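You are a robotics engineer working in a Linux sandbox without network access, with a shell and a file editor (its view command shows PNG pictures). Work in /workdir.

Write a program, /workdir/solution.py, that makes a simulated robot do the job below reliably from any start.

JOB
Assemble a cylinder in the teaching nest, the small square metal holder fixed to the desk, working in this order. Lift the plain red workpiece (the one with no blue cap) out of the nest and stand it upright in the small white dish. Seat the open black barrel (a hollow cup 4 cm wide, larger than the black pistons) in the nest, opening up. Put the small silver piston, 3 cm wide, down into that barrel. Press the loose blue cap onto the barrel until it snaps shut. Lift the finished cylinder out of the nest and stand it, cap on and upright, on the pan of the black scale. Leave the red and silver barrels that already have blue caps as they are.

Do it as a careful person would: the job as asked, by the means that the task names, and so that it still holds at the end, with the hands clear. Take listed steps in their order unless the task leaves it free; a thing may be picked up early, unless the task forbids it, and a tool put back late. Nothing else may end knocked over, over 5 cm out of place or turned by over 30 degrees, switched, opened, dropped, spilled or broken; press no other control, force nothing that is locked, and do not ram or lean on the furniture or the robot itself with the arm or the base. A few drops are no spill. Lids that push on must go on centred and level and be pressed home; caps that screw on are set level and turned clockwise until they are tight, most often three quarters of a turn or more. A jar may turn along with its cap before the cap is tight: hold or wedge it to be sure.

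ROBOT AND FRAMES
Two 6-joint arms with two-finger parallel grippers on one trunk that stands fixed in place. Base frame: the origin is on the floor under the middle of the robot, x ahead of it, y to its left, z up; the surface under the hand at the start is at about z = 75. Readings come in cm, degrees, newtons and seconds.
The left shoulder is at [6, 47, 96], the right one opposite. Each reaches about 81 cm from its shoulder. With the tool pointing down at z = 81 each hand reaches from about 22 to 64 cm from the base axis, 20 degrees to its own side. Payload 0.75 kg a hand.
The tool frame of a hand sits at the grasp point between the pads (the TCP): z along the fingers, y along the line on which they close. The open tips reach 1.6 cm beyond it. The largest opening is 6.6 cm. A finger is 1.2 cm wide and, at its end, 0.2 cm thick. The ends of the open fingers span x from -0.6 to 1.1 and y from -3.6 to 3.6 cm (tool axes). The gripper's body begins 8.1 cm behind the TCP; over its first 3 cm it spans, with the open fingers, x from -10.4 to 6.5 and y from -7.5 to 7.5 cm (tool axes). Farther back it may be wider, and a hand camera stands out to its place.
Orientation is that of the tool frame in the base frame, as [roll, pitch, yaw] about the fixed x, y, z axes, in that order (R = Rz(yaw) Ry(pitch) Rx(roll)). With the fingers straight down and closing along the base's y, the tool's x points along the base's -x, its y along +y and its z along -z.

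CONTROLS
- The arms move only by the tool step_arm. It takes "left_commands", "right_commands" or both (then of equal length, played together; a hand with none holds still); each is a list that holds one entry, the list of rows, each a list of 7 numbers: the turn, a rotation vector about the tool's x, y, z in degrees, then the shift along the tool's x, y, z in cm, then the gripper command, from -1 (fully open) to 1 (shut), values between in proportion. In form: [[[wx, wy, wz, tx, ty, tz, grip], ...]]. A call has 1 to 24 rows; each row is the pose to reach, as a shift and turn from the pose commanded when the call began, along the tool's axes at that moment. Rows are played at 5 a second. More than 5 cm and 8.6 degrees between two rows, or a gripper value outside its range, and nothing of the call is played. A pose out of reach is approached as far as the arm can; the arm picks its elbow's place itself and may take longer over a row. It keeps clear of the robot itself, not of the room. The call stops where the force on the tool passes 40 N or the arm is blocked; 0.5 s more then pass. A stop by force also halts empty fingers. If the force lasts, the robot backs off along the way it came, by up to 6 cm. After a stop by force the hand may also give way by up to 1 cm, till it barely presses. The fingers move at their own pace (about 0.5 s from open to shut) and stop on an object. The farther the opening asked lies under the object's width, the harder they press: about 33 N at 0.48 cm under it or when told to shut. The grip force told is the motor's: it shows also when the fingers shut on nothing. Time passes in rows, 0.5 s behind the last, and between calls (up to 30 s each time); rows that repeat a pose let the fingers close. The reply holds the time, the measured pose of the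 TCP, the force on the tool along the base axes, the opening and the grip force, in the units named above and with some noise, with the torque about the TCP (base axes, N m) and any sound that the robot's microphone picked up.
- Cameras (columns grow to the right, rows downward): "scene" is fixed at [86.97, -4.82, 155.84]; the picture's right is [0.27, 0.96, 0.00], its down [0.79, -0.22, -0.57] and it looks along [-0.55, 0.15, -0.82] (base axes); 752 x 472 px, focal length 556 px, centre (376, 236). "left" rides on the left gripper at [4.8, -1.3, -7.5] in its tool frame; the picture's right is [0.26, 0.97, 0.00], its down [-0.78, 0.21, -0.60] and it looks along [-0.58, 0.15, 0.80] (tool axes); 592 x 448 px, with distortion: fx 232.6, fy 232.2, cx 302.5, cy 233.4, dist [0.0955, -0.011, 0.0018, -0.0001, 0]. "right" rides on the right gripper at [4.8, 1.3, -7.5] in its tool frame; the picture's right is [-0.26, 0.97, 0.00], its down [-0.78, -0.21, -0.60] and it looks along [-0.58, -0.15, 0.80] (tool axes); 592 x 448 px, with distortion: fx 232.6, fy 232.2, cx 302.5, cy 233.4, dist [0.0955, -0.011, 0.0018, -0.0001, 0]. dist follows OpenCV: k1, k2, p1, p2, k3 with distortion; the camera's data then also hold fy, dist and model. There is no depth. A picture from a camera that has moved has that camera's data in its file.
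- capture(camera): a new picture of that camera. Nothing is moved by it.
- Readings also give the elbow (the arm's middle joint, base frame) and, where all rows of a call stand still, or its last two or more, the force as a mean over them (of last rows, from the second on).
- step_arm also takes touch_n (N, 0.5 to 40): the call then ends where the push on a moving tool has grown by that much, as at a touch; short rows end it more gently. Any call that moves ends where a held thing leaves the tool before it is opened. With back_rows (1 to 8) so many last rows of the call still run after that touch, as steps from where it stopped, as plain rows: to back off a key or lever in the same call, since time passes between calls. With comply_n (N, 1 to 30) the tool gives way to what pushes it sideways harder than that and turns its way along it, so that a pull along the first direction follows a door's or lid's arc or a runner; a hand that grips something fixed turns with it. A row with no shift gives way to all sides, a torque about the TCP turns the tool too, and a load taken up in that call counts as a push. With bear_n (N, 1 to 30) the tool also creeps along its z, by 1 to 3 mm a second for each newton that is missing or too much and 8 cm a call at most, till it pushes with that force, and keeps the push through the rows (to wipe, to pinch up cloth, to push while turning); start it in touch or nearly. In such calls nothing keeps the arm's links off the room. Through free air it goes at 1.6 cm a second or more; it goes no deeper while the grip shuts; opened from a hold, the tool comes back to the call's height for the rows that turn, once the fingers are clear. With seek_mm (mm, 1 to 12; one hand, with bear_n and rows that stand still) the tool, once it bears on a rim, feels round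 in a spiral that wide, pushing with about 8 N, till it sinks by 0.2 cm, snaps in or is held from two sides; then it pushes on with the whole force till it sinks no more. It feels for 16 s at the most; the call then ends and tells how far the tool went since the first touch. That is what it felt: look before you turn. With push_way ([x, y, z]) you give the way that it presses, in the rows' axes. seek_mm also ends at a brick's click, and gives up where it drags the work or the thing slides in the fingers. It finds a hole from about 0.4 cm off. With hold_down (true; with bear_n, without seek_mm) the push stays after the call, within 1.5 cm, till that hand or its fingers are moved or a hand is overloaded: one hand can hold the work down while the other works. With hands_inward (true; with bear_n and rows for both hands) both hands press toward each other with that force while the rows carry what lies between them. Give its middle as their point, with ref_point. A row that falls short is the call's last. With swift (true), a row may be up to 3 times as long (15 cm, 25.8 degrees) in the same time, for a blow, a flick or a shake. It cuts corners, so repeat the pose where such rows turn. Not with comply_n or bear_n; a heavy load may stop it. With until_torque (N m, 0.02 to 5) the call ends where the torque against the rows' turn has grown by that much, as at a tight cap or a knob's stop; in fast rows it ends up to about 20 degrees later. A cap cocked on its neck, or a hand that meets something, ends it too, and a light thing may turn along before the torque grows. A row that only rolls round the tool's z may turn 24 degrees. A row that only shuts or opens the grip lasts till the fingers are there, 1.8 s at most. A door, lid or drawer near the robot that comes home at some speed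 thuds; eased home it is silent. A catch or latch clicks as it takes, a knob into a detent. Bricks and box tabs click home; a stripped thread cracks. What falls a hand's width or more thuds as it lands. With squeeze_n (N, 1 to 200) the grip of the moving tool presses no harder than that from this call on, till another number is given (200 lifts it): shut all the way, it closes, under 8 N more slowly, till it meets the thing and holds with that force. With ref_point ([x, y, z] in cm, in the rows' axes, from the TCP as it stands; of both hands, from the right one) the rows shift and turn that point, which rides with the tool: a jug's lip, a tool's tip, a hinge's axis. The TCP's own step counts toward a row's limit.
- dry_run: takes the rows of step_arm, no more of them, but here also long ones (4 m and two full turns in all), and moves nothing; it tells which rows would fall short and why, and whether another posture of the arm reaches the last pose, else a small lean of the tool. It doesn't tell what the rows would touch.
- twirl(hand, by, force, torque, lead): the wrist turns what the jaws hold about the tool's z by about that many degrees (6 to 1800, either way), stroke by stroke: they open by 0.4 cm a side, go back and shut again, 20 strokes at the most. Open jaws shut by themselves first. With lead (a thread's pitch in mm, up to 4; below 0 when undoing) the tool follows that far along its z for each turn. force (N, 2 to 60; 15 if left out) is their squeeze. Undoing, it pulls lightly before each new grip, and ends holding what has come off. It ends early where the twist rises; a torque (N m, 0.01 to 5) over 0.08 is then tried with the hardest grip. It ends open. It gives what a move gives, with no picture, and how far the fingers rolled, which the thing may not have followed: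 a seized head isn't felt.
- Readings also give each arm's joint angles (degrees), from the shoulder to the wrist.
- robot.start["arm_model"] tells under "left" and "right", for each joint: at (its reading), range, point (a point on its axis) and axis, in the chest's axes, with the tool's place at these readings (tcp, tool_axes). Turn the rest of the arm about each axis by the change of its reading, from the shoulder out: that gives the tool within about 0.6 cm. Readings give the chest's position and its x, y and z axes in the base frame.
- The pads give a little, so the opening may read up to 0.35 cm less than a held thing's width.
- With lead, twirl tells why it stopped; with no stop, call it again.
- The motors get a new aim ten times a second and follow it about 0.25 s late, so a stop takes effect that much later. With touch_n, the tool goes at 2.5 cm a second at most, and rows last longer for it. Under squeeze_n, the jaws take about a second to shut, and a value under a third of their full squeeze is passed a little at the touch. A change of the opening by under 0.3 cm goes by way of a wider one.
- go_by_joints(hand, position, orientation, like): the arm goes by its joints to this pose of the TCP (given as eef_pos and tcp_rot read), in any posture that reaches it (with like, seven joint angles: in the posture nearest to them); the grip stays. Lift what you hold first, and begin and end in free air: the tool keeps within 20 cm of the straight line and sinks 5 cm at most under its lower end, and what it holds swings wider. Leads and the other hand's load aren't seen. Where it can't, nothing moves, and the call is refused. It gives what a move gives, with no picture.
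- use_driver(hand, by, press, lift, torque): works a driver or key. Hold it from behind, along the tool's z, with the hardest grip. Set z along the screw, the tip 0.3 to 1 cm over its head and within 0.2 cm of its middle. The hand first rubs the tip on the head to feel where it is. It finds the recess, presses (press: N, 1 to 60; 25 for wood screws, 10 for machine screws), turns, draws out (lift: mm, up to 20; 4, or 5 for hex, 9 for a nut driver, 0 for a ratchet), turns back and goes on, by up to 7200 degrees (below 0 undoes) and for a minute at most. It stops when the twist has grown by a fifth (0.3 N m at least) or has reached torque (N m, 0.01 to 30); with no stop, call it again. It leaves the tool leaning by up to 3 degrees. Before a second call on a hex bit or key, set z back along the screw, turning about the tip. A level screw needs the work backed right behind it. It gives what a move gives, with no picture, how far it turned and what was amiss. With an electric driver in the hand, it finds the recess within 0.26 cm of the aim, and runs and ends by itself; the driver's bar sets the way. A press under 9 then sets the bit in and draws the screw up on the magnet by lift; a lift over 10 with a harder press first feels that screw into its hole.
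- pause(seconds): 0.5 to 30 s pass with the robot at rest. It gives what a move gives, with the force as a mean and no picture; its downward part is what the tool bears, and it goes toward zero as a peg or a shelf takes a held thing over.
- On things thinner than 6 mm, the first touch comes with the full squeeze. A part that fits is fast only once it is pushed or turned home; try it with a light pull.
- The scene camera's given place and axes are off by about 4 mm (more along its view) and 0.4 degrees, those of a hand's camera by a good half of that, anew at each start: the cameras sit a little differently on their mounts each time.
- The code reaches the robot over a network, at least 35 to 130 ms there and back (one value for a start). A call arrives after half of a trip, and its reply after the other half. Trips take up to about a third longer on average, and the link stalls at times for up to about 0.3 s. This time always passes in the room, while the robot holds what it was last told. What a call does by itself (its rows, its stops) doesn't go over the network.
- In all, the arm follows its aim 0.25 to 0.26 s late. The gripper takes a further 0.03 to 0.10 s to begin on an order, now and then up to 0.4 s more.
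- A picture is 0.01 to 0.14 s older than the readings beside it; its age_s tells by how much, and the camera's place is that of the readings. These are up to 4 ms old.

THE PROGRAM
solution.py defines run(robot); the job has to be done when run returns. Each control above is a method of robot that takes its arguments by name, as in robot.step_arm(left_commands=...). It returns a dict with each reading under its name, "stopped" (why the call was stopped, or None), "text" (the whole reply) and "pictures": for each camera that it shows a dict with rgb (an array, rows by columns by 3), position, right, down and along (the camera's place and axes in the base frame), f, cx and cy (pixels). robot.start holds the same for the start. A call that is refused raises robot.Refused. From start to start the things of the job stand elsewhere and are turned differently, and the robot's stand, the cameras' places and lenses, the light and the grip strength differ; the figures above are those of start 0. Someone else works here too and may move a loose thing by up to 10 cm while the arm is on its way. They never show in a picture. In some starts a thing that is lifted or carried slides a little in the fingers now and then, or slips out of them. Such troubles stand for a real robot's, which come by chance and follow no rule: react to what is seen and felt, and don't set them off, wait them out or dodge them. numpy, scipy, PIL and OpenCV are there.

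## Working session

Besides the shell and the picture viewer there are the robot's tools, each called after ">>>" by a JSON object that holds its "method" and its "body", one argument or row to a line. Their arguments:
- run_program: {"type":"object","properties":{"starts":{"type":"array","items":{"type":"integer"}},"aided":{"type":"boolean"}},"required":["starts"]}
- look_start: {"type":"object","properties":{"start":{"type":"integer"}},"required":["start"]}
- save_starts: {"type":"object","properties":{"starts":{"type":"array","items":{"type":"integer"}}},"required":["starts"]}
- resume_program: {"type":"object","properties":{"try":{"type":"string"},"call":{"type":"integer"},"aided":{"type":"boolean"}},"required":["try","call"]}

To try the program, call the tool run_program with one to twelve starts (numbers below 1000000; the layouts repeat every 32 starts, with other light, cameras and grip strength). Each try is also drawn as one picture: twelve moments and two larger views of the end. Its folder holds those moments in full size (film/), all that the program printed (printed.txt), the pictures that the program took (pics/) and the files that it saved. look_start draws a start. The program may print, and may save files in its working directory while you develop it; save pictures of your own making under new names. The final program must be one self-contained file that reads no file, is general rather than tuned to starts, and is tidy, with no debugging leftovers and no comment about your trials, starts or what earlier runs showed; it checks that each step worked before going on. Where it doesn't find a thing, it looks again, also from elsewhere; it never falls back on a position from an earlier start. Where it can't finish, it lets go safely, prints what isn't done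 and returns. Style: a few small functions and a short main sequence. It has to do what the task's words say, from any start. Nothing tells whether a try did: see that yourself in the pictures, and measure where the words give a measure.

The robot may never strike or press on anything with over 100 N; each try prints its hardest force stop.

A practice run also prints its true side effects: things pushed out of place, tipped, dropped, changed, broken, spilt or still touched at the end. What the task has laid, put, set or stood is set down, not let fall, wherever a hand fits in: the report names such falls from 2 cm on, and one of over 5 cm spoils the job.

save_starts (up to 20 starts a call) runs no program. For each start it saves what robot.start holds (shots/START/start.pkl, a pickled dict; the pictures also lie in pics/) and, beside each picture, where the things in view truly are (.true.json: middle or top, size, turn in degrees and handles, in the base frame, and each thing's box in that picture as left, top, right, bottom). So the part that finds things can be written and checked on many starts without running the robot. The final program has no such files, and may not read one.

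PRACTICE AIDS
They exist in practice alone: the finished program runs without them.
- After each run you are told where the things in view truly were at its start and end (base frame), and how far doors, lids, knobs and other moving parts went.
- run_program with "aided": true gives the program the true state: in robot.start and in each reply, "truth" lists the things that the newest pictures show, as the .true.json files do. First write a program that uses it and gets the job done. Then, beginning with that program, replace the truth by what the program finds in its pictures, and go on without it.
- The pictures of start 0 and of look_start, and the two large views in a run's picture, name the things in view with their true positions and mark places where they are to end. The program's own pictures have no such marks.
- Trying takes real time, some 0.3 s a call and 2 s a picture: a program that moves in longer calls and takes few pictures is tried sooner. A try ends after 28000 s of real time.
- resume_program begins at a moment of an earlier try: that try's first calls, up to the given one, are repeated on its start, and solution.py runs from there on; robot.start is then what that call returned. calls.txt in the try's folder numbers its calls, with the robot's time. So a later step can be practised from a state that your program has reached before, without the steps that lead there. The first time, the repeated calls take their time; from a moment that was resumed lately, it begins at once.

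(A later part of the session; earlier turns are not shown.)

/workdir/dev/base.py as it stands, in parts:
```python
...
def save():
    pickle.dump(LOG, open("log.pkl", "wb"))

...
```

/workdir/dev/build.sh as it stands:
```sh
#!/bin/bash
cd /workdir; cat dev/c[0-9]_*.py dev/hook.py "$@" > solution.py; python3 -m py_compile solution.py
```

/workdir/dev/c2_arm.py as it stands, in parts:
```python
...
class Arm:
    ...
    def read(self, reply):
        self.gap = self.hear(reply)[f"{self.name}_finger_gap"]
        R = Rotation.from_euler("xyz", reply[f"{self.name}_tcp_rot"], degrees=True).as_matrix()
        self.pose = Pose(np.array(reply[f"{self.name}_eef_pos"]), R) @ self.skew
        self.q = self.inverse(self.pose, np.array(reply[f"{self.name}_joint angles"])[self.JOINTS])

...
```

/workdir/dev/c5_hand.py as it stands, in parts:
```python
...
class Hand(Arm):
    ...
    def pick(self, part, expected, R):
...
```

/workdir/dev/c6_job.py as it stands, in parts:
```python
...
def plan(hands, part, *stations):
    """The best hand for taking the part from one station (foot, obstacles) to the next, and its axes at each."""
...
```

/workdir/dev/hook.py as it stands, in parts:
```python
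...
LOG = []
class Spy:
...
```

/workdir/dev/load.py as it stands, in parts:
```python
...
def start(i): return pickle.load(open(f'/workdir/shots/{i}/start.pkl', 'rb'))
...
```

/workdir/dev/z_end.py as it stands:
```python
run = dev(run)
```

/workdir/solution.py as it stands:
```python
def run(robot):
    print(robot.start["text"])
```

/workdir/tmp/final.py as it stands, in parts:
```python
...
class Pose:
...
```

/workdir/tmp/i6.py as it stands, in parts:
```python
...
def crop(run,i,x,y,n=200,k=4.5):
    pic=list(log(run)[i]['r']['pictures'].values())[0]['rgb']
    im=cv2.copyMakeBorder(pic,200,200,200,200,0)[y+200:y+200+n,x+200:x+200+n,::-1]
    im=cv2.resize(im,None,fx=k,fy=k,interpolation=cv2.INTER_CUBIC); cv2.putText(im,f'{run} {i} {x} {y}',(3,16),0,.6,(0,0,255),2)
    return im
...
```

>>> {"method": "resume_program", "body": {
  "try": "runs/036_start29",
  "call": 93
}}

```text
start 29: the program ran to its end; ended at 160 s after 0 calls; force stops 1, the hardest at 40 N; side effects: piston1 is still touched; picture: runs/037_start29/film.png
truly, at the start (base frame, cm): red workpiece middle [53.5, -6.5, 80.0], turned -90.0 degrees; white weighing dish top [40.9, 2.8, 75.2], turned -147.0 degrees; black cylinder barrel middle [63.5, -22.7, 76.2], turned 106.0 degrees; teaching nest on the desk top [53.5, -6.5, 78.8], turned -90.0 degrees; silver piston middle [64.7, -8.5, 76.4], turned -90.0 degrees; black cylinder barrel top [63.5, -22.7, 75.3], turned 106.0 degrees; parts scale pan top [63.8, 13.0, 76.8], turned -90.0 degrees; white weighing dish middle [40.9, 2.8, 75.6], turned -147.0 degrees; parts scale tare button middle [53.4, 7.5, 76.9], slid to -0.0 (shut 0.0, open 0.2); marker pen middle [59.0, 0.0, 75.9], turned -2.0 degrees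; blue barrel cap middle [55.0, -16.0, 77.8], turned -90.0 degrees; parts scale middle [62.0, 13.0, 75.9], turned -90.0 degrees; blue barrel cap middle [55.0, -24.0, 77.8], turned -90.0 degrees; silver cylinder barrel middle [55.0, -16.0, 76.2], turned -90.0 degrees; red cylinder barrel middle [55.0, -24.0, 76.2], turned -90.0 degrees; yellow piston tray middle [67.0, -11.0, 75.8], turned -90.0 degrees
truly, at the end (base frame, cm): red workpiece middle [41.1, 3.0, 76.6], turned -60.0 degrees; white weighing dish top [41.0, 2.9, 75.2], turned -147.0 degrees; black cylinder barrel middle [53.4, -6.3, 80.0], turned 125.0 degrees; teaching nest on the desk top [53.5, -6.5, 78.8], turned -90.0 degrees; silver piston middle [54.4, -5.3, 86.4], turned -95.0 degrees; black cylinder barrel top [53.4, -6.3, 79.1], turned 125.0 degrees; parts scale pan top [63.8, 13.0, 76.8], turned -90.0 degrees; marker pen middle [59.0, 0.0, 75.9], turned -2.0 degrees; blue barrel cap middle [55.0, -16.0, 77.8], turned -90.0 degrees; silver cylinder barrel middle [55.0, -16.0, 76.2], turned -90.0 degrees; parts scale tare button middle [53.4, 7.5, 76.9], slid to -0.0 (shut 0.0, open 0.2); yellow piston tray middle [66.9, -11.1, 75.8], turned -90.0 degrees; black piston middle [69.2, -8.6, 76.4], turned -90.0 degrees; white weighing dish middle [41.0, 2.9, 75.6], turned -147.0 degrees; black piston middle [69.2, -13.6, 76.4], turned -90.0 degrees; blue barrel cap middle [55.0, -24.0, 77.8], turned -90.0 degrees
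truly, parts that move: parts scale tare button slides from 0 (shut) to 2 (open) mm: -0 at the start, -0 to -0 on the way, -0 at the end
clock: 159.7
left_eef_pos: [35.28, 33.89, 98.14]
left_tcp_rot: [179.9, 0.5, 156.0]
left_ft_force: [0.8, -0.4, 0.2]
left_wrist_torque: [0.01, -0.02, -0.02]
left_finger_gap: 6.6
left_gripper_force: 0.0
left_joint angles: [24.2, -5.5, 0.0, 111.5, -0.1, 73.5, 0.1]
left_elbow: [8.8, 45.71, 126.41]
right_eef_pos: [54.54, -4.84, 88.12]
right_tcp_rot: [-178.3, 16.3, -138.2]
right_ft_force: [19.5, 17.0, 3.0]
right_wrist_torque: [-0.31, 0.33, -0.04]
right_finger_gap: 0.65
right_gripper_force: 33.3
right_joint angles: [41.5, 58.7, 0.0, 29.7, -1.7, 75.4, 0.1]
right_elbow: [27.49, -28.0, 106.5]
right joints allow a turn about the tool's z of: [170.0, -170.0]
chest position: [-0.01, 0.01, 96.01]
chest axes: [[1.0, 0.0, 0.0], [0.0, 1.0, 0.0], [0.0, 0.0, 1.0]]
stops so far: 1, the hardest at 40 N
stopped in row 5 (right hand): the force on the tool passed its limit at 40 N (the readings are from after the stop); the commanded pose is now the measured one
```

```bash
cd /workdir
dev/build.sh dev/z_end.py; for s in 26 21 24 22; do echo == $s; cat runs/036_start$s/printed.txt; done; python3 - <<'EOF'
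from PIL import Image
import os
d='runs/036_start26/pics/'
print([f for f in sorted(os.listdir(d)) if f.endswith('png')][40:])
EOF
```

```text
== 26
Setback: the loose blue cap lies askew in the fingers
Setback: the finished cylinder is not at [47.7  4.1 78.7]
The cylinder is assembled and stands on the scale.
== 21
Setback: the white dish is not at [36.8 14.9 74.5]
Setback: the red workpiece is not at [37.5 14.7 75.4]
Setback: the white dish is not to be seen
Setback: the red workpiece is not at [37.5 14.7 75.4]
Setback: the left arm was stopped: stopped in row 8 (left hand): the held thing left the tool; the commanded pose is now the measured one
The cylinder is assembled and stands on the scale.
== 24
Setback: the right arm does not reach [48.4  3.7 87. ]
Setback: the finished cylinder is not at [48.   3.4 78.6]
The cylinder is assembled and stands on the scale.
== 22
Setback: the silver piston lies askew in the fingers
The cylinder is assembled and stands on the scale.
['148_right.png', '149_right.png', '151_right.png', '153_right.png', '157_right.png', '160_right.png', '162_right.png', '164_right.png', '185_right.png', '203_right.png', '206_right.png', '209_scene.png', '212_right.png', '214_right.png', '216_right.png', '218_right.png', '225_right.png', '227_right.png', '229_right.png', '231_right.png', '254_right.png', '258_scene.png', '259_scene.png', '263_left.png', '265_left.png', '267_left.png', '269_left.png', '274_left.png', '276_left.png', '288_left.png', '290_scene.png']
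```

View /workdir/runs/036_start26/film.png

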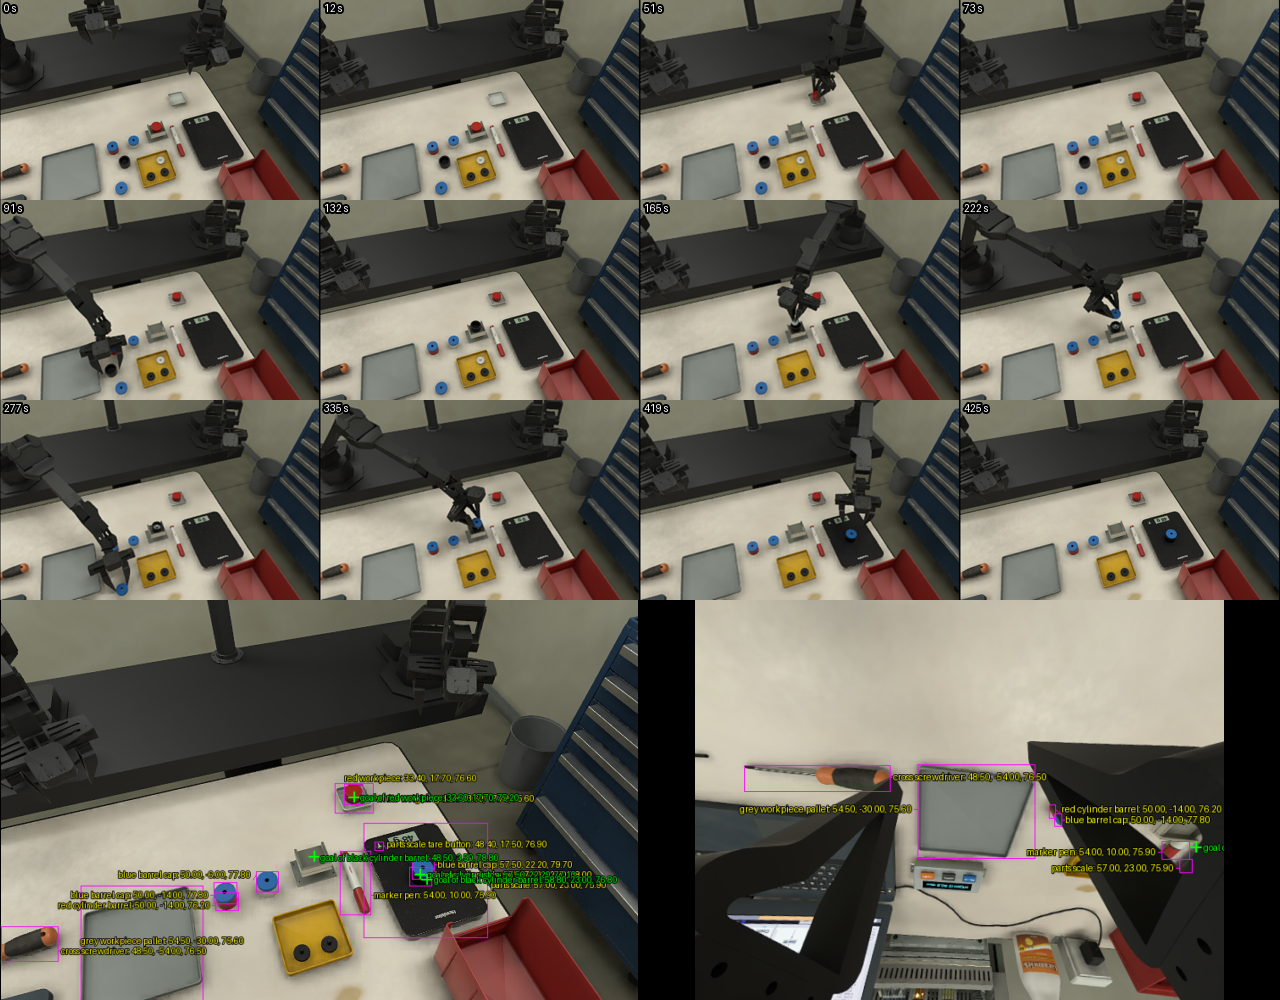

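```bash
cd /workdir; cat tmp/p15.py
```

```text
import glob,pickle,sys,numpy as np,re
np.set_printoptions(suppress=True,precision=2,linewidth=200)
for d in sorted(glob.glob(f'runs/{sys.argv[1]}_start*')):
    L=pickle.load(open(d+'/log.pkl','rb')); N=open(d+'/notes.txt').read()
    last=None
    for l in L:
        T={t['name']:np.array(t['centre']) for t in l['r'].get('truth') or [] if 'centre' in t}
        if 'silver piston' in T and 'black cylinder barrel' in T: last=T['silver piston']-T['black cylinder barrel']
    snd=[s for l in L for s in re.findall('snap|pop|thud|click',str(l['r'].get('heard')))]
    print(d[5:],'piston-barrel',last,'light',re.findall(r'piston light (\S+)',N),'inserts',N.count('insert '),'presses',N.count('press '),snd,'minshare',min(float(x) for x in re.findall(r'measure .*\] (\S+)\n',N)))
```

```bash
cd /workdir && cat > tmp/q1.py <<'EOF'
import glob,pickle,sys,numpy as np,re
np.set_printoptions(suppress=True,precision=2,linewidth=200)
for run in sys.argv[1:]:
  for d in sorted(glob.glob(f'runs/{run}_start*')):
    try: L=pickle.load(open(d+'/log.pkl','rb'))
    except Exception: continue
    state=None; seq=[]
    for l in L:
        for s in re.findall('snap|pop',str(l['r'].get('heard'))): state=s; seq.append(s)
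        T=l['r'].get('truth') or []
        b=[np.array(t['centre']) for t in T if t['name']=='black cylinder barrel' and 'centre' in t]
        c=[np.array(t['centre']) for t in T if t['name']=='blue barrel cap' and 'centre' in t]
        if b and l['call']=='capture':
            for x in c:
                if np.linalg.norm(x-b[0])<2.2 and state:
                    v=round(float(np.linalg.norm(x-b[0])),2)
                    if not seq or seq[-1]!=v: seq.append(v)
    print(d[5:],seq)
EOF
python3 tmp/q1.py 023 025 033 034
```

```text
023_start1 ['snap', 1.6, 1.5, 1.6, 1.5, 1.6]
023_start10 ['snap', 1.6, 1.5, 1.6]
023_start11 ['snap', 1.6, 'pop', 1.5, 'snap', 1.5]
023_start12 ['snap', 'pop', 'snap', 1.5, 'pop', 1.5, 'snap', 1.5]
023_start13 ['snap', 1.6, 1.5, 1.6]
023_start14 ['snap', 1.6, 1.5, 1.61, 1.6]
023_start2 ['snap', 1.6, 1.5, 1.6]
023_start4 ['snap', 1.6, 'pop', 1.6, 1.7, 1.6, 1.7]
023_start6 ['snap', 1.6, 1.5, 1.51, 1.6]
023_start7 ['snap', 1.6, 1.5, 1.6, 1.5, 1.6]
023_start8 ['snap', 1.6, 'pop', 1.7]
023_start9 ['snap', 1.6, 1.5, 1.6]
025_start0 []
025_start1 ['snap', 1.6, 1.5, 1.6]
025_start15 ['snap', 1.6, 1.5, 1.6]
025_start16 ['snap', 1.6, 1.5, 1.6]
025_start17 ['snap', 1.6, 1.5, 1.6]
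025_start18 ['snap', 1.6, 1.5, 1.6]
025_start19 ['snap', 1.6, 1.5, 'pop', 'snap', 1.5]
025_start2 ['snap', 1.6, 1.5, 1.6]
025_start3 ['snap', 1.6, 1.5, 1.6]
025_start6 ['snap', 1.6, 1.5, 1.51, 1.6]
025_start7 ['snap', 1.6, 1.5, 1.6]
025_start8 ['snap', 1.6, 1.5, 1.6]
033_start1 ['snap', 1.6, 1.5, 1.6, 1.5, 1.6, 'pop', 1.5, 'snap', 1.6, 1.5, 1.6]
033_start109 ['snap', 1.6, 1.5, 1.6]
033_start110 ['snap', 1.6, 1.5, 1.6, 1.5, 1.6]
033_start111 ['snap', 1.6, 1.5, 1.6]
033_start112 ['snap', 1.6, 1.5, 1.6, 1.5, 1.6, 1.5, 1.6]
033_start113 ['snap', 1.6, 1.5, 1.6]
033_start114 ['snap', 1.6, 1.5, 1.6]
033_start115 ['snap', 1.6]
033_start128 ['snap', 1.6, 1.5, 'pop', 'snap', 1.6]
033_start129 ['snap', 1.6, 1.5, 1.6]
033_start130 ['snap', 1.6, 1.5, 1.6]
033_start98 ['snap', 1.6, 1.5, 1.51, 1.6]
034_start110 ['snap', 1.6, 1.51, 1.6]
034_start112 ['snap', 1.6, 1.5, 1.6]
034_start131 ['snap', 1.6]
034_start132 ['snap', 1.6, 1.5, 1.6]
034_start133 ['snap', 1.6, 1.5, 1.6]
034_start134 ['snap', 1.6, 1.5, 1.6]
034_start135 ['snap', 1.6, 1.5, 1.6]
034_start136 ['snap', 1.6, 1.5, 1.6]
034_start137 ['snap', 1.6, 1.5, 1.6]
034_start138 ['snap', 1.6, 1.5, 1.6]
034_start139 ['snap', 1.6, 1.5, 1.6]
034_start140 ['snap', 'pop', 1.7, 'snap', 1.6, 1.5, 1.6]
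```

```bash
cd /workdir && python3 - <<'EOF'
from PIL import Image, ImageDraw
import os
d='runs/036_start26/pics/'
names=['164_right','185_right','231_right','254_right','263_left','269_left','274_left','288_left']
W=Image.new('RGB',(4*400,2*400))
for k,n in enumerate(names):
    im=Image.open(d+n+'.png').crop((190,40,410,260)).resize((400,400),Image.LANCZOS); ImageDraw.Draw(im).text((5,5),n,fill=(255,255,0))
    W.paste(im,(400*(k%4),400*(k//4)))
W.save('tmp/v.png')
EOF
tail -3 runs/036_start26/calls.txt
```

```text
249 419.2 s capture
250 425.1 s step_arm
251 425.1 s capture
```

View /workdir/tmp/v.png

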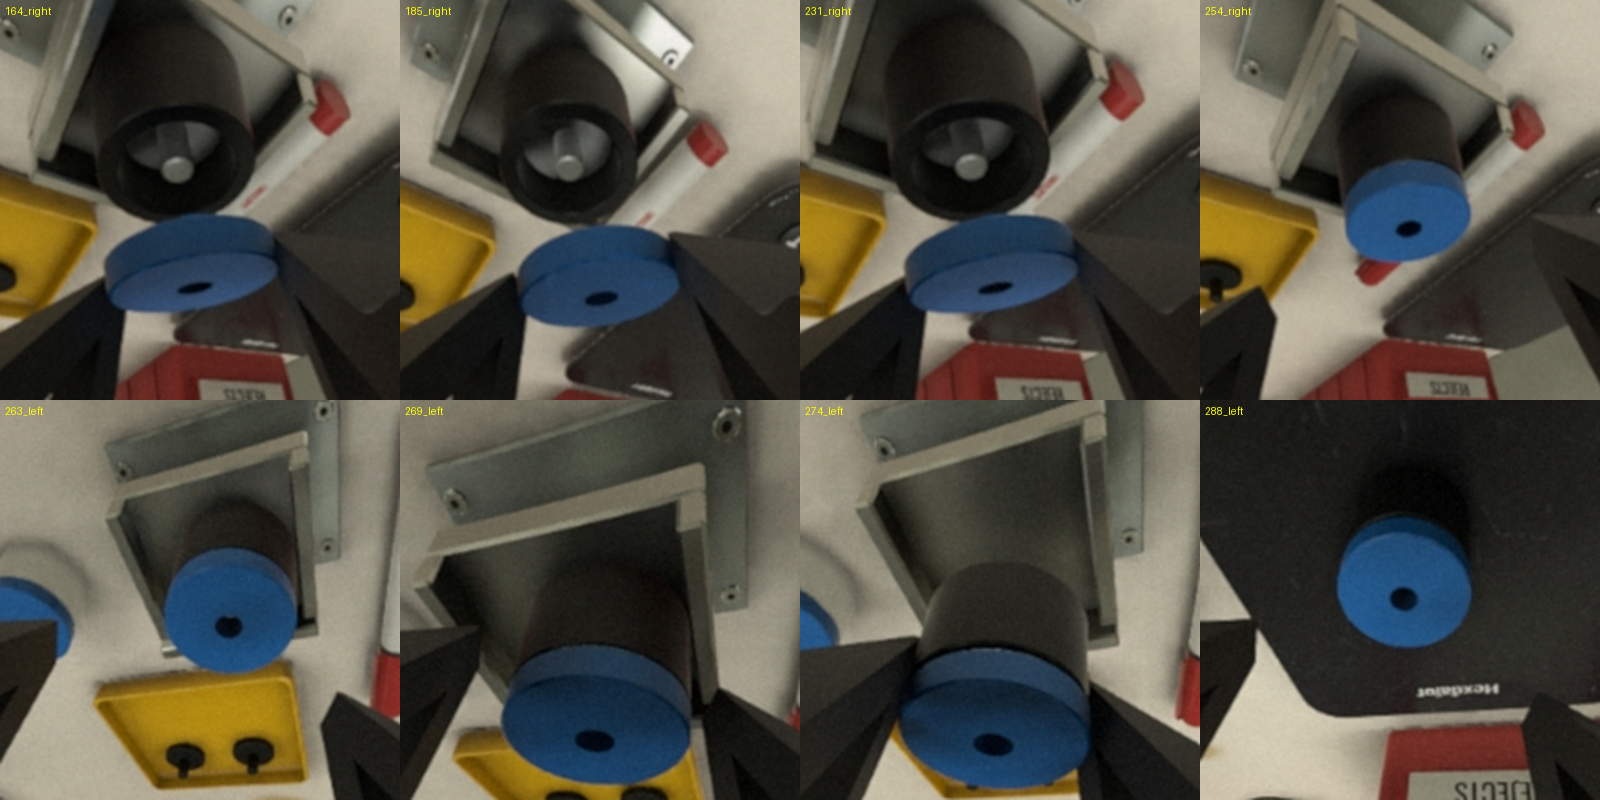

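>>> {"method": "save_starts", "body": {
  "starts": [21,24,26,29]
}}

```text
shots/21: start.pkl, pics/000_scene.true.json, pics/000_right.true.json, pics/000_left.true.json
shots/24: start.pkl, pics/000_scene.true.json, pics/000_right.true.json, pics/000_left.true.json
shots/26: start.pkl, pics/000_scene.true.json, pics/000_right.true.json, pics/000_left.true.json
shots/29: start.pkl, pics/000_scene.true.json, pics/000_right.true.json, pics/000_left.true.json
```

```bash
cd /workdir && cat > dev/e13.py <<'EOF'

def run(robot):
    global NOTES
    NOTES = open("notes.txt", "w")
    np.set_printoptions(suppress=True, precision=2)
    spy = Spy(robot); spy.start = _pk.load(open("/workdir/shots/26/start.pkl", "rb"))
    job = Job(spy); now = spy.pause(seconds=0.5)
    for h in job.hands: h.read(now)
    job.hands[0].sounds.append("snap")
    foot = np.array([57.5, 22.2, 76.8])
    hand, R = plan(job.hands, CYLINDER, (foot, NOTHING))
    top = replace(CYLINDER, pinch=3.3)
    hand.pick(top, Pose(foot), R)
    for t in spy.truth:
        if t["name"] in ("black cylinder barrel", "blue barrel cap") and "centre" in t: print(t["name"], t["centre"])
    print(hand.sounds)
    _pk.dump(LOG, open("log.pkl", "wb"))
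EOF
dev/build.sh dev/e13.py
```

```text
(no output)
```

>>> {"method": "resume_program", "body": {
  "try": "runs/036_start26",
  "call": 250,
  "aided": true
}}

```text
start 26: the program ran to its end; ended at 450 s after 18 calls; force stops 0; side effects: black barrel/cap is still touched; picture: runs/039_start26/film.png
truly, at the start (base frame, cm): red workpiece middle [48.5, 3.5, 80.0], turned -90.0 degrees; white weighing dish top [33.6, 17.8, 75.2], turned -2.0 degrees; black cylinder barrel middle [56.6, -11.0, 76.2], turned 84.0 degrees; teaching nest on the desk top [48.5, 3.5, 78.8], turned -90.0 degrees; silver piston middle [59.7, 1.5, 76.4], turned -90.0 degrees; black cylinder barrel top [56.6, -11.0, 75.3], turned 84.0 degrees; parts scale pan top [58.8, 23.0, 76.8], turned -90.0 degrees; parts scale tare button middle [48.4, 17.5, 76.9], slid to -0.0 (shut 0.0, open 0.2); white weighing dish middle [33.6, 17.8, 75.6], turned -2.0 degrees; parts scale middle [57.0, 23.0, 75.9], turned -90.0 degrees; marker pen middle [54.0, 10.0, 75.9], turned -2.0 degrees; blue barrel cap middle [50.0, -6.0, 77.8], turned -90.0 degrees; silver cylinder barrel middle [50.0, -6.0, 76.2], turned -90.0 degrees; black piston middle [64.3, 1.5, 76.4], turned -90.0 degrees; yellow piston tray middle [62.0, -1.0, 75.8], turned -90.0 degrees; blue barrel cap middle [50.0, -14.0, 77.8], turned -90.0 degrees
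truly, at the end (base frame, cm): red workpiece middle [33.4, 17.7, 76.6], turned -150.0 degrees; white weighing dish top [33.6, 17.7, 75.2], turned -2.0 degrees; black cylinder barrel middle [57.3, 22.1, 80.8], turned 128.0 degrees; teaching nest on the desk top [48.5, 3.5, 78.8], turned -90.0 degrees; black cylinder barrel top [57.3, 22.1, 79.9], turned 128.0 degrees; parts scale pan top [58.8, 23.0, 76.8], turned -90.0 degrees; blue barrel cap middle [57.4, 22.1, 82.5], turned -38.0 degrees; parts scale middle [57.0, 23.0, 75.9], turned -90.0 degrees; parts scale tare button middle [48.4, 17.5, 76.9], slid to -0.0 (shut 0.0, open 0.2); marker pen middle [54.0, 10.0, 75.9], turned -2.0 degrees; black piston middle [64.3, 1.5, 76.4], turned -90.0 degrees; yellow piston tray middle [62.0, -1.0, 75.8], turned -90.0 degrees; white weighing dish middle [33.6, 17.7, 75.6], turned -2.0 degrees; reject bin middle [83.0, 25.0, 81.3], turned -90.0 degrees; black piston middle [64.3, -3.5, 76.4], turned -90.0 degrees; blue barrel cap middle [50.0, -6.0, 77.8], turned -90.0 degrees
truly, parts that move: parts scale tare button slides from 0 (shut) to 2 (open) mm: -0 at the start, -0 to -0 on the way, -0 at the end; feed key slides from 0 (shut) to 2 (open) mm: -0 at the start, -0 to -0 on the way, -0 at the end
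black cylinder barrel [57.3, 22.1, 80.8]
blue barrel cap [57.4, 22.1, 82.5]
['snap']
```

```bash
cd /workdir; dev/build.sh dev/z_end.py
```

```text
(no output)
```

>>> {"method": "run_program", "body": {
  "starts": [21,24,26,29],
  "aided": true
}}

```text
start 21: the program ran to its end; ended at 774 s after 352 calls; force stops 0; side effects: none; picture: runs/040_start21/film.png
truly, at the start (base frame, cm): red workpiece middle [48.5, -6.5, 80.0], turned -90.0 degrees; white weighing dish top [38.0, 15.1, 75.2], turned 139.0 degrees; black cylinder barrel middle [57.3, -24.8, 76.2], turned 59.0 degrees; teaching nest on the desk top [48.5, -6.5, 78.8], turned -90.0 degrees; silver piston middle [59.7, -8.5, 76.4], turned -90.0 degrees; black cylinder barrel top [57.3, -24.8, 75.3], turned 59.0 degrees; parts scale pan top [58.8, 13.0, 76.8], turned -90.0 degrees; white weighing dish middle [38.0, 15.1, 75.6], turned 139.0 degrees; parts scale tare button middle [48.4, 7.5, 76.9], slid to -0.0 (shut 0.0, open 0.2); marker pen middle [54.0, 0.0, 75.9], turned -2.0 degrees; parts scale middle [57.0, 13.0, 75.9], turned -90.0 degrees; blue barrel cap middle [50.0, -24.0, 77.8], turned -90.0 degrees; blue barrel cap middle [50.0, -16.0, 77.8], turned -90.0 degrees; red cylinder barrel middle [50.0, -24.0, 76.2], turned -90.0 degrees; silver cylinder barrel middle [50.0, -16.0, 76.2], turned -90.0 degrees; grey workpiece pallet middle [54.5, -40.0, 75.6], turned -90.0 degrees
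truly, at the end (base frame, cm): red workpiece middle [38.5, 14.7, 76.6], turned -5.0 degrees; white weighing dish top [38.1, 15.1, 75.2], turned 139.0 degrees; black cylinder barrel middle [56.6, 13.2, 78.0], turned 119.0 degrees; teaching nest on the desk top [48.5, -6.5, 78.8], turned -90.0 degrees; black cylinder barrel top [56.6, 13.2, 77.1], turned 119.0 degrees; parts scale pan top [58.8, 13.0, 76.8], turned -90.0 degrees; blue barrel cap middle [50.0, -24.0, 77.8], turned -90.0 degrees; red cylinder barrel middle [50.0, -24.0, 76.2], turned -90.0 degrees; white weighing dish middle [38.1, 15.1, 75.6], turned 139.0 degrees; grey workpiece pallet middle [54.5, -40.0, 75.6], turned -90.0 degrees; blue barrel cap middle [50.0, -16.0, 77.8], turned -90.0 degrees; silver cylinder barrel middle [50.0, -16.0, 76.2], turned -90.0 degrees; blue barrel cap middle [56.6, 13.2, 79.6], turned -33.0 degrees; parts scale tare button middle [48.4, 7.5, 76.9], slid to -0.0 (shut 0.0, open 0.2); parts scale middle [57.0, 13.0, 75.9], turned -90.0 degrees; cross screwdriver middle [48.5, -64.0, 76.5], turned -87.0 degrees
truly, parts that move: parts scale tare button slides from 0 (shut) to 2 (open) mm: -0 at the start, -0 to -0 on the way, -0 at the end; feed key slides from 0 (shut) to 2 (open) mm: -0 at the start, -0 to -0 on the way, -0 at the end
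Setback: the white dish is not at [36.8 14.7 74.7]
Setback: the red workpiece is not at [37.5 14.7 75.4]
Setback: the white dish is not to be seen
Setback: the red workpiece is not at [37.5 14.7 75.4]
Setback: the red workpiece had toppled
Setback: the red workpiece is not at [37.5 14.7 75.4]
Setback: the left arm was stopped: stopped in row 9 (left hand): the held thing left the tool; the commanded pose is now the measured one
Setback: the red workpiece is not at [37.5 14.7 75.4]
The cylinder is assembled and stands on the scale.

start 24: the program ran to its end; ended at 475 s after 232 calls; force stops 0; side effects: none; picture: runs/040_start24/film.png
truly, at the start (base frame, cm): red workpiece middle [48.5, 3.5, 80.0], turned -90.0 degrees; white weighing dish top [37.5, 10.4, 75.2], turned -126.0 degrees; black cylinder barrel middle [44.4, -11.7, 76.2], turned -101.0 degrees; teaching nest on the desk top [48.5, 3.5, 78.8], turned -90.0 degrees; silver piston middle [59.7, 1.5, 76.4], turned -90.0 degrees; black cylinder barrel top [44.4, -11.7, 75.3], turned -101.0 degrees; parts scale pan top [58.8, 23.0, 76.8], turned -90.0 degrees; blue barrel cap middle [50.0, -14.0, 77.8], turned -90.0 degrees; blue barrel cap middle [50.0, -6.0, 77.8], turned -90.0 degrees; red cylinder barrel middle [50.0, -14.0, 76.2], turned -90.0 degrees; silver cylinder barrel middle [50.0, -6.0, 76.2], turned -90.0 degrees; white weighing dish middle [37.5, 10.4, 75.6], turned -126.0 degrees; parts scale tare button middle [48.4, 17.5, 76.9], slid to -0.0 (shut 0.0, open 0.2); marker pen middle [54.0, 10.0, 75.9], turned -2.0 degrees; grey workpiece pallet middle [54.5, -30.0, 75.6], turned -90.0 degrees; parts scale middle [57.0, 23.0, 75.9], turned -90.0 degrees
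truly, at the end (base frame, cm): red workpiece middle [38.3, 9.5, 76.6], turned -145.0 degrees; white weighing dish top [37.7, 10.2, 75.2], turned -126.0 degrees; black cylinder barrel middle [56.2, 21.5, 78.0], turned -44.0 degrees; teaching nest on the desk top [48.5, 3.5, 78.8], turned -90.0 degrees; black cylinder barrel top [56.2, 21.5, 77.1], turned -44.0 degrees; parts scale pan top [58.8, 23.0, 76.8], turned -90.0 degrees; parts scale tare button middle [48.4, 17.5, 76.9], slid to -0.0 (shut 0.0, open 0.2); blue barrel cap middle [56.2, 21.5, 79.6], turned -40.0 degrees; grey workpiece pallet middle [54.5, -30.0, 75.6], turned -90.0 degrees; blue barrel cap middle [50.0, -14.0, 77.8], turned -90.0 degrees; cross screwdriver middle [48.5, -54.0, 76.5], turned -87.0 degrees; parts scale middle [57.0, 23.0, 75.9], turned -90.0 degrees; red cylinder barrel middle [50.0, -14.0, 76.2], turned -90.0 degrees; white weighing dish middle [37.7, 10.2, 75.6], turned -126.0 degrees; blue barrel cap middle [50.0, -6.0, 77.8], turned -90.0 degrees; marker pen middle [54.0, 10.0, 75.9], turned -2.0 degrees
truly, parts that move: parts scale tare button slides from 0 (shut) to 2 (open) mm: -0 at the start, -0 to -0 on the way, -0 at the end; swing key slides from 0 (shut) to 2 (open) mm: -0 at the start, -0 to -0 on the way, -0 at the end; test key slides from 0 (shut) to 2 (open) mm: -0 at the start, -0 to -0 on the way, -0 at the end; feed key slides from 0 (shut) to 2 (open) mm: -0 at the start, -0 to -0 on the way, -0 at the end
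The cylinder is assembled and stands on the scale.

start 26: the program ran to its end; ended at 325 s after 183 calls; force stops 0; side effects: none; picture: runs/040_start26/film.png
truly, at the start (base frame, cm): red workpiece middle [48.5, 3.5, 80.0], turned -90.0 degrees; white weighing dish top [33.6, 17.8, 75.2], turned -2.0 degrees; black cylinder barrel middle [56.6, -11.0, 76.2], turned 84.0 degrees; teaching nest on the desk top [48.5, 3.5, 78.8], turned -90.0 degrees; silver piston middle [59.7, 1.5, 76.4], turned -90.0 degrees; black cylinder barrel top [56.6, -11.0, 75.3], turned 84.0 degrees; parts scale pan top [58.8, 23.0, 76.8], turned -90.0 degrees; parts scale tare button middle [48.4, 17.5, 76.9], slid to -0.0 (shut 0.0, open 0.2); white weighing dish middle [33.6, 17.8, 75.6], turned -2.0 degrees; parts scale middle [57.0, 23.0, 75.9], turned -90.0 degrees; marker pen middle [54.0, 10.0, 75.9], turned -2.0 degrees; blue barrel cap middle [50.0, -6.0, 77.8], turned -90.0 degrees; silver cylinder barrel middle [50.0, -6.0, 76.2], turned -90.0 degrees; black piston middle [64.3, 1.5, 76.4], turned -90.0 degrees; yellow piston tray middle [62.0, -1.0, 75.8], turned -90.0 degrees; blue barrel cap middle [50.0, -14.0, 77.8], turned -90.0 degrees
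truly, at the end (base frame, cm): red workpiece middle [33.5, 17.6, 76.6], turned -149.0 degrees; white weighing dish top [33.6, 17.7, 75.2], turned -2.0 degrees; black cylinder barrel middle [57.7, 22.1, 78.0], turned 135.0 degrees; teaching nest on the desk top [48.5, 3.5, 78.8], turned -90.0 degrees; black cylinder barrel top [57.7, 22.1, 77.1], turned 135.0 degrees; parts scale pan top [58.8, 23.0, 76.8], turned -90.0 degrees; white weighing dish middle [33.6, 17.7, 75.6], turned -2.0 degrees; parts scale tare button middle [48.4, 17.5, 76.9], slid to -0.0 (shut 0.0, open 0.2); grey workpiece pallet middle [54.5, -30.0, 75.6], turned -90.0 degrees; blue barrel cap middle [57.7, 22.1, 79.6], turned -39.0 degrees; blue barrel cap middle [50.0, -14.0, 77.8], turned -90.0 degrees; cross screwdriver middle [48.5, -54.0, 76.5], turned -87.0 degrees; parts scale middle [57.0, 23.0, 75.9], turned -90.0 degrees; red cylinder barrel middle [50.0, -14.0, 76.2], turned -90.0 degrees; marker pen middle [54.0, 10.0, 75.9], turned -2.0 degrees; blue barrel cap middle [50.0, -6.0, 77.8], turned -90.0 degrees
truly, parts that move: parts scale tare button slides from 0 (shut) to 2 (open) mm: -0 at the start, -0 to -0 on the way, -0 at the end; feed key slides from 0 (shut) to 2 (open) mm: -0 at the start, -0 to -0 on the way, -0 at the end
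The cylinder is assembled and stands on the scale.

start 29: the program ran to its end; ended at 184 s after 106 calls; force stops 5, the hardest at 40 N; side effects: piston1 is still touched; picture: runs/040_start29/film.png
truly, at the start (base frame, cm): red workpiece middle [53.5, -6.5, 80.0], turned -90.0 degrees; white weighing dish top [40.9, 2.8, 75.2], turned -147.0 degrees; black cylinder barrel middle [63.5, -22.7, 76.2], turned 106.0 degrees; teaching nest on the desk top [53.5, -6.5, 78.8], turned -90.0 degrees; silver piston middle [64.7, -8.5, 76.4], turned -90.0 degrees; black cylinder barrel top [63.5, -22.7, 75.3], turned 106.0 degrees; parts scale pan top [63.8, 13.0, 76.8], turned -90.0 degrees; white weighing dish middle [40.9, 2.8, 75.6], turned -147.0 degrees; parts scale tare button middle [53.4, 7.5, 76.9], slid to -0.0 (shut 0.0, open 0.2); marker pen middle [59.0, 0.0, 75.9], turned -2.0 degrees; blue barrel cap middle [55.0, -16.0, 77.8], turned -90.0 degrees; parts scale middle [62.0, 13.0, 75.9], turned -90.0 degrees; blue barrel cap middle [55.0, -24.0, 77.8], turned -90.0 degrees; silver cylinder barrel middle [55.0, -16.0, 76.2], turned -90.0 degrees; red cylinder barrel middle [55.0, -24.0, 76.2], turned -90.0 degrees; yellow piston tray middle [67.0, -11.0, 75.8], turned -90.0 degrees
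truly, at the end (base frame, cm): red workpiece middle [41.2, 3.1, 76.6], turned -61.0 degrees; white weighing dish top [41.0, 2.9, 75.2], turned -147.0 degrees; black cylinder barrel middle [53.2, -6.4, 80.0], turned 125.0 degrees; silver piston middle [60.5, -5.9, 86.7], turned -89.0 degrees; parts scale pan top [63.8, 13.0, 76.8], turned -90.0 degrees; marker pen middle [59.0, 0.0, 75.9], turned -2.0 degrees; yellow piston tray middle [67.0, -11.0, 75.8], turned -90.0 degrees; blue barrel cap middle [55.0, -16.0, 77.8], turned -90.0 degrees; black piston middle [69.3, -8.5, 76.4], turned -90.0 degrees; silver cylinder barrel middle [55.0, -16.0, 76.2], turned -90.0 degrees; black piston middle [69.3, -13.5, 76.4], turned -90.0 degrees; parts scale tare button middle [53.4, 7.5, 76.9], slid to -0.0 (shut 0.0, open 0.2); blue barrel cap middle [55.0, -24.0, 77.8], turned -90.0 degrees; red cylinder barrel middle [55.0, -24.0, 76.2], turned -90.0 degrees; parts scale middle [62.0, 13.0, 75.9], turned -90.0 degrees; blue barrel cap middle [70.0, -24.0, 75.5], turned -90.0 degrees
truly, parts that move: parts scale tare button slides from 0 (shut) to 2 (open) mm: -0 at the start, -0 to -0 on the way, -0 at the end
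Setback: the right arm was stopped: stopped in row 5 (right hand): the force on the tool passed its limit at 40 N (the readings are from after the stop); the commanded pose is now the measured one
Setback: the right arm was stopped: stopped in row 6 (right hand): the force on the tool passed its limit at 40 N (the readings are from after the stop); the commanded pose is now the measured one
Setback: the right arm was stopped: stopped in row 7 (right hand): the force on the tool passed its limit at 40 N (the readings are from after the stop); the commanded pose is now the measured one
Setback: the right arm was stopped: stopped in row 3 (right hand): the force on the tool passed its limit at 40 N (the readings are from after the stop); the commanded pose is now the measured one
Not done: put the piston into the barrel; press the cap onto the barrel; stand the cylinder on the scale
Setback: the right arm was stopped: stopped in row 5 (right hand): the force on the tool passed its limit at 40 N (the readings are from after the stop); the commanded pose is now the measured one
```

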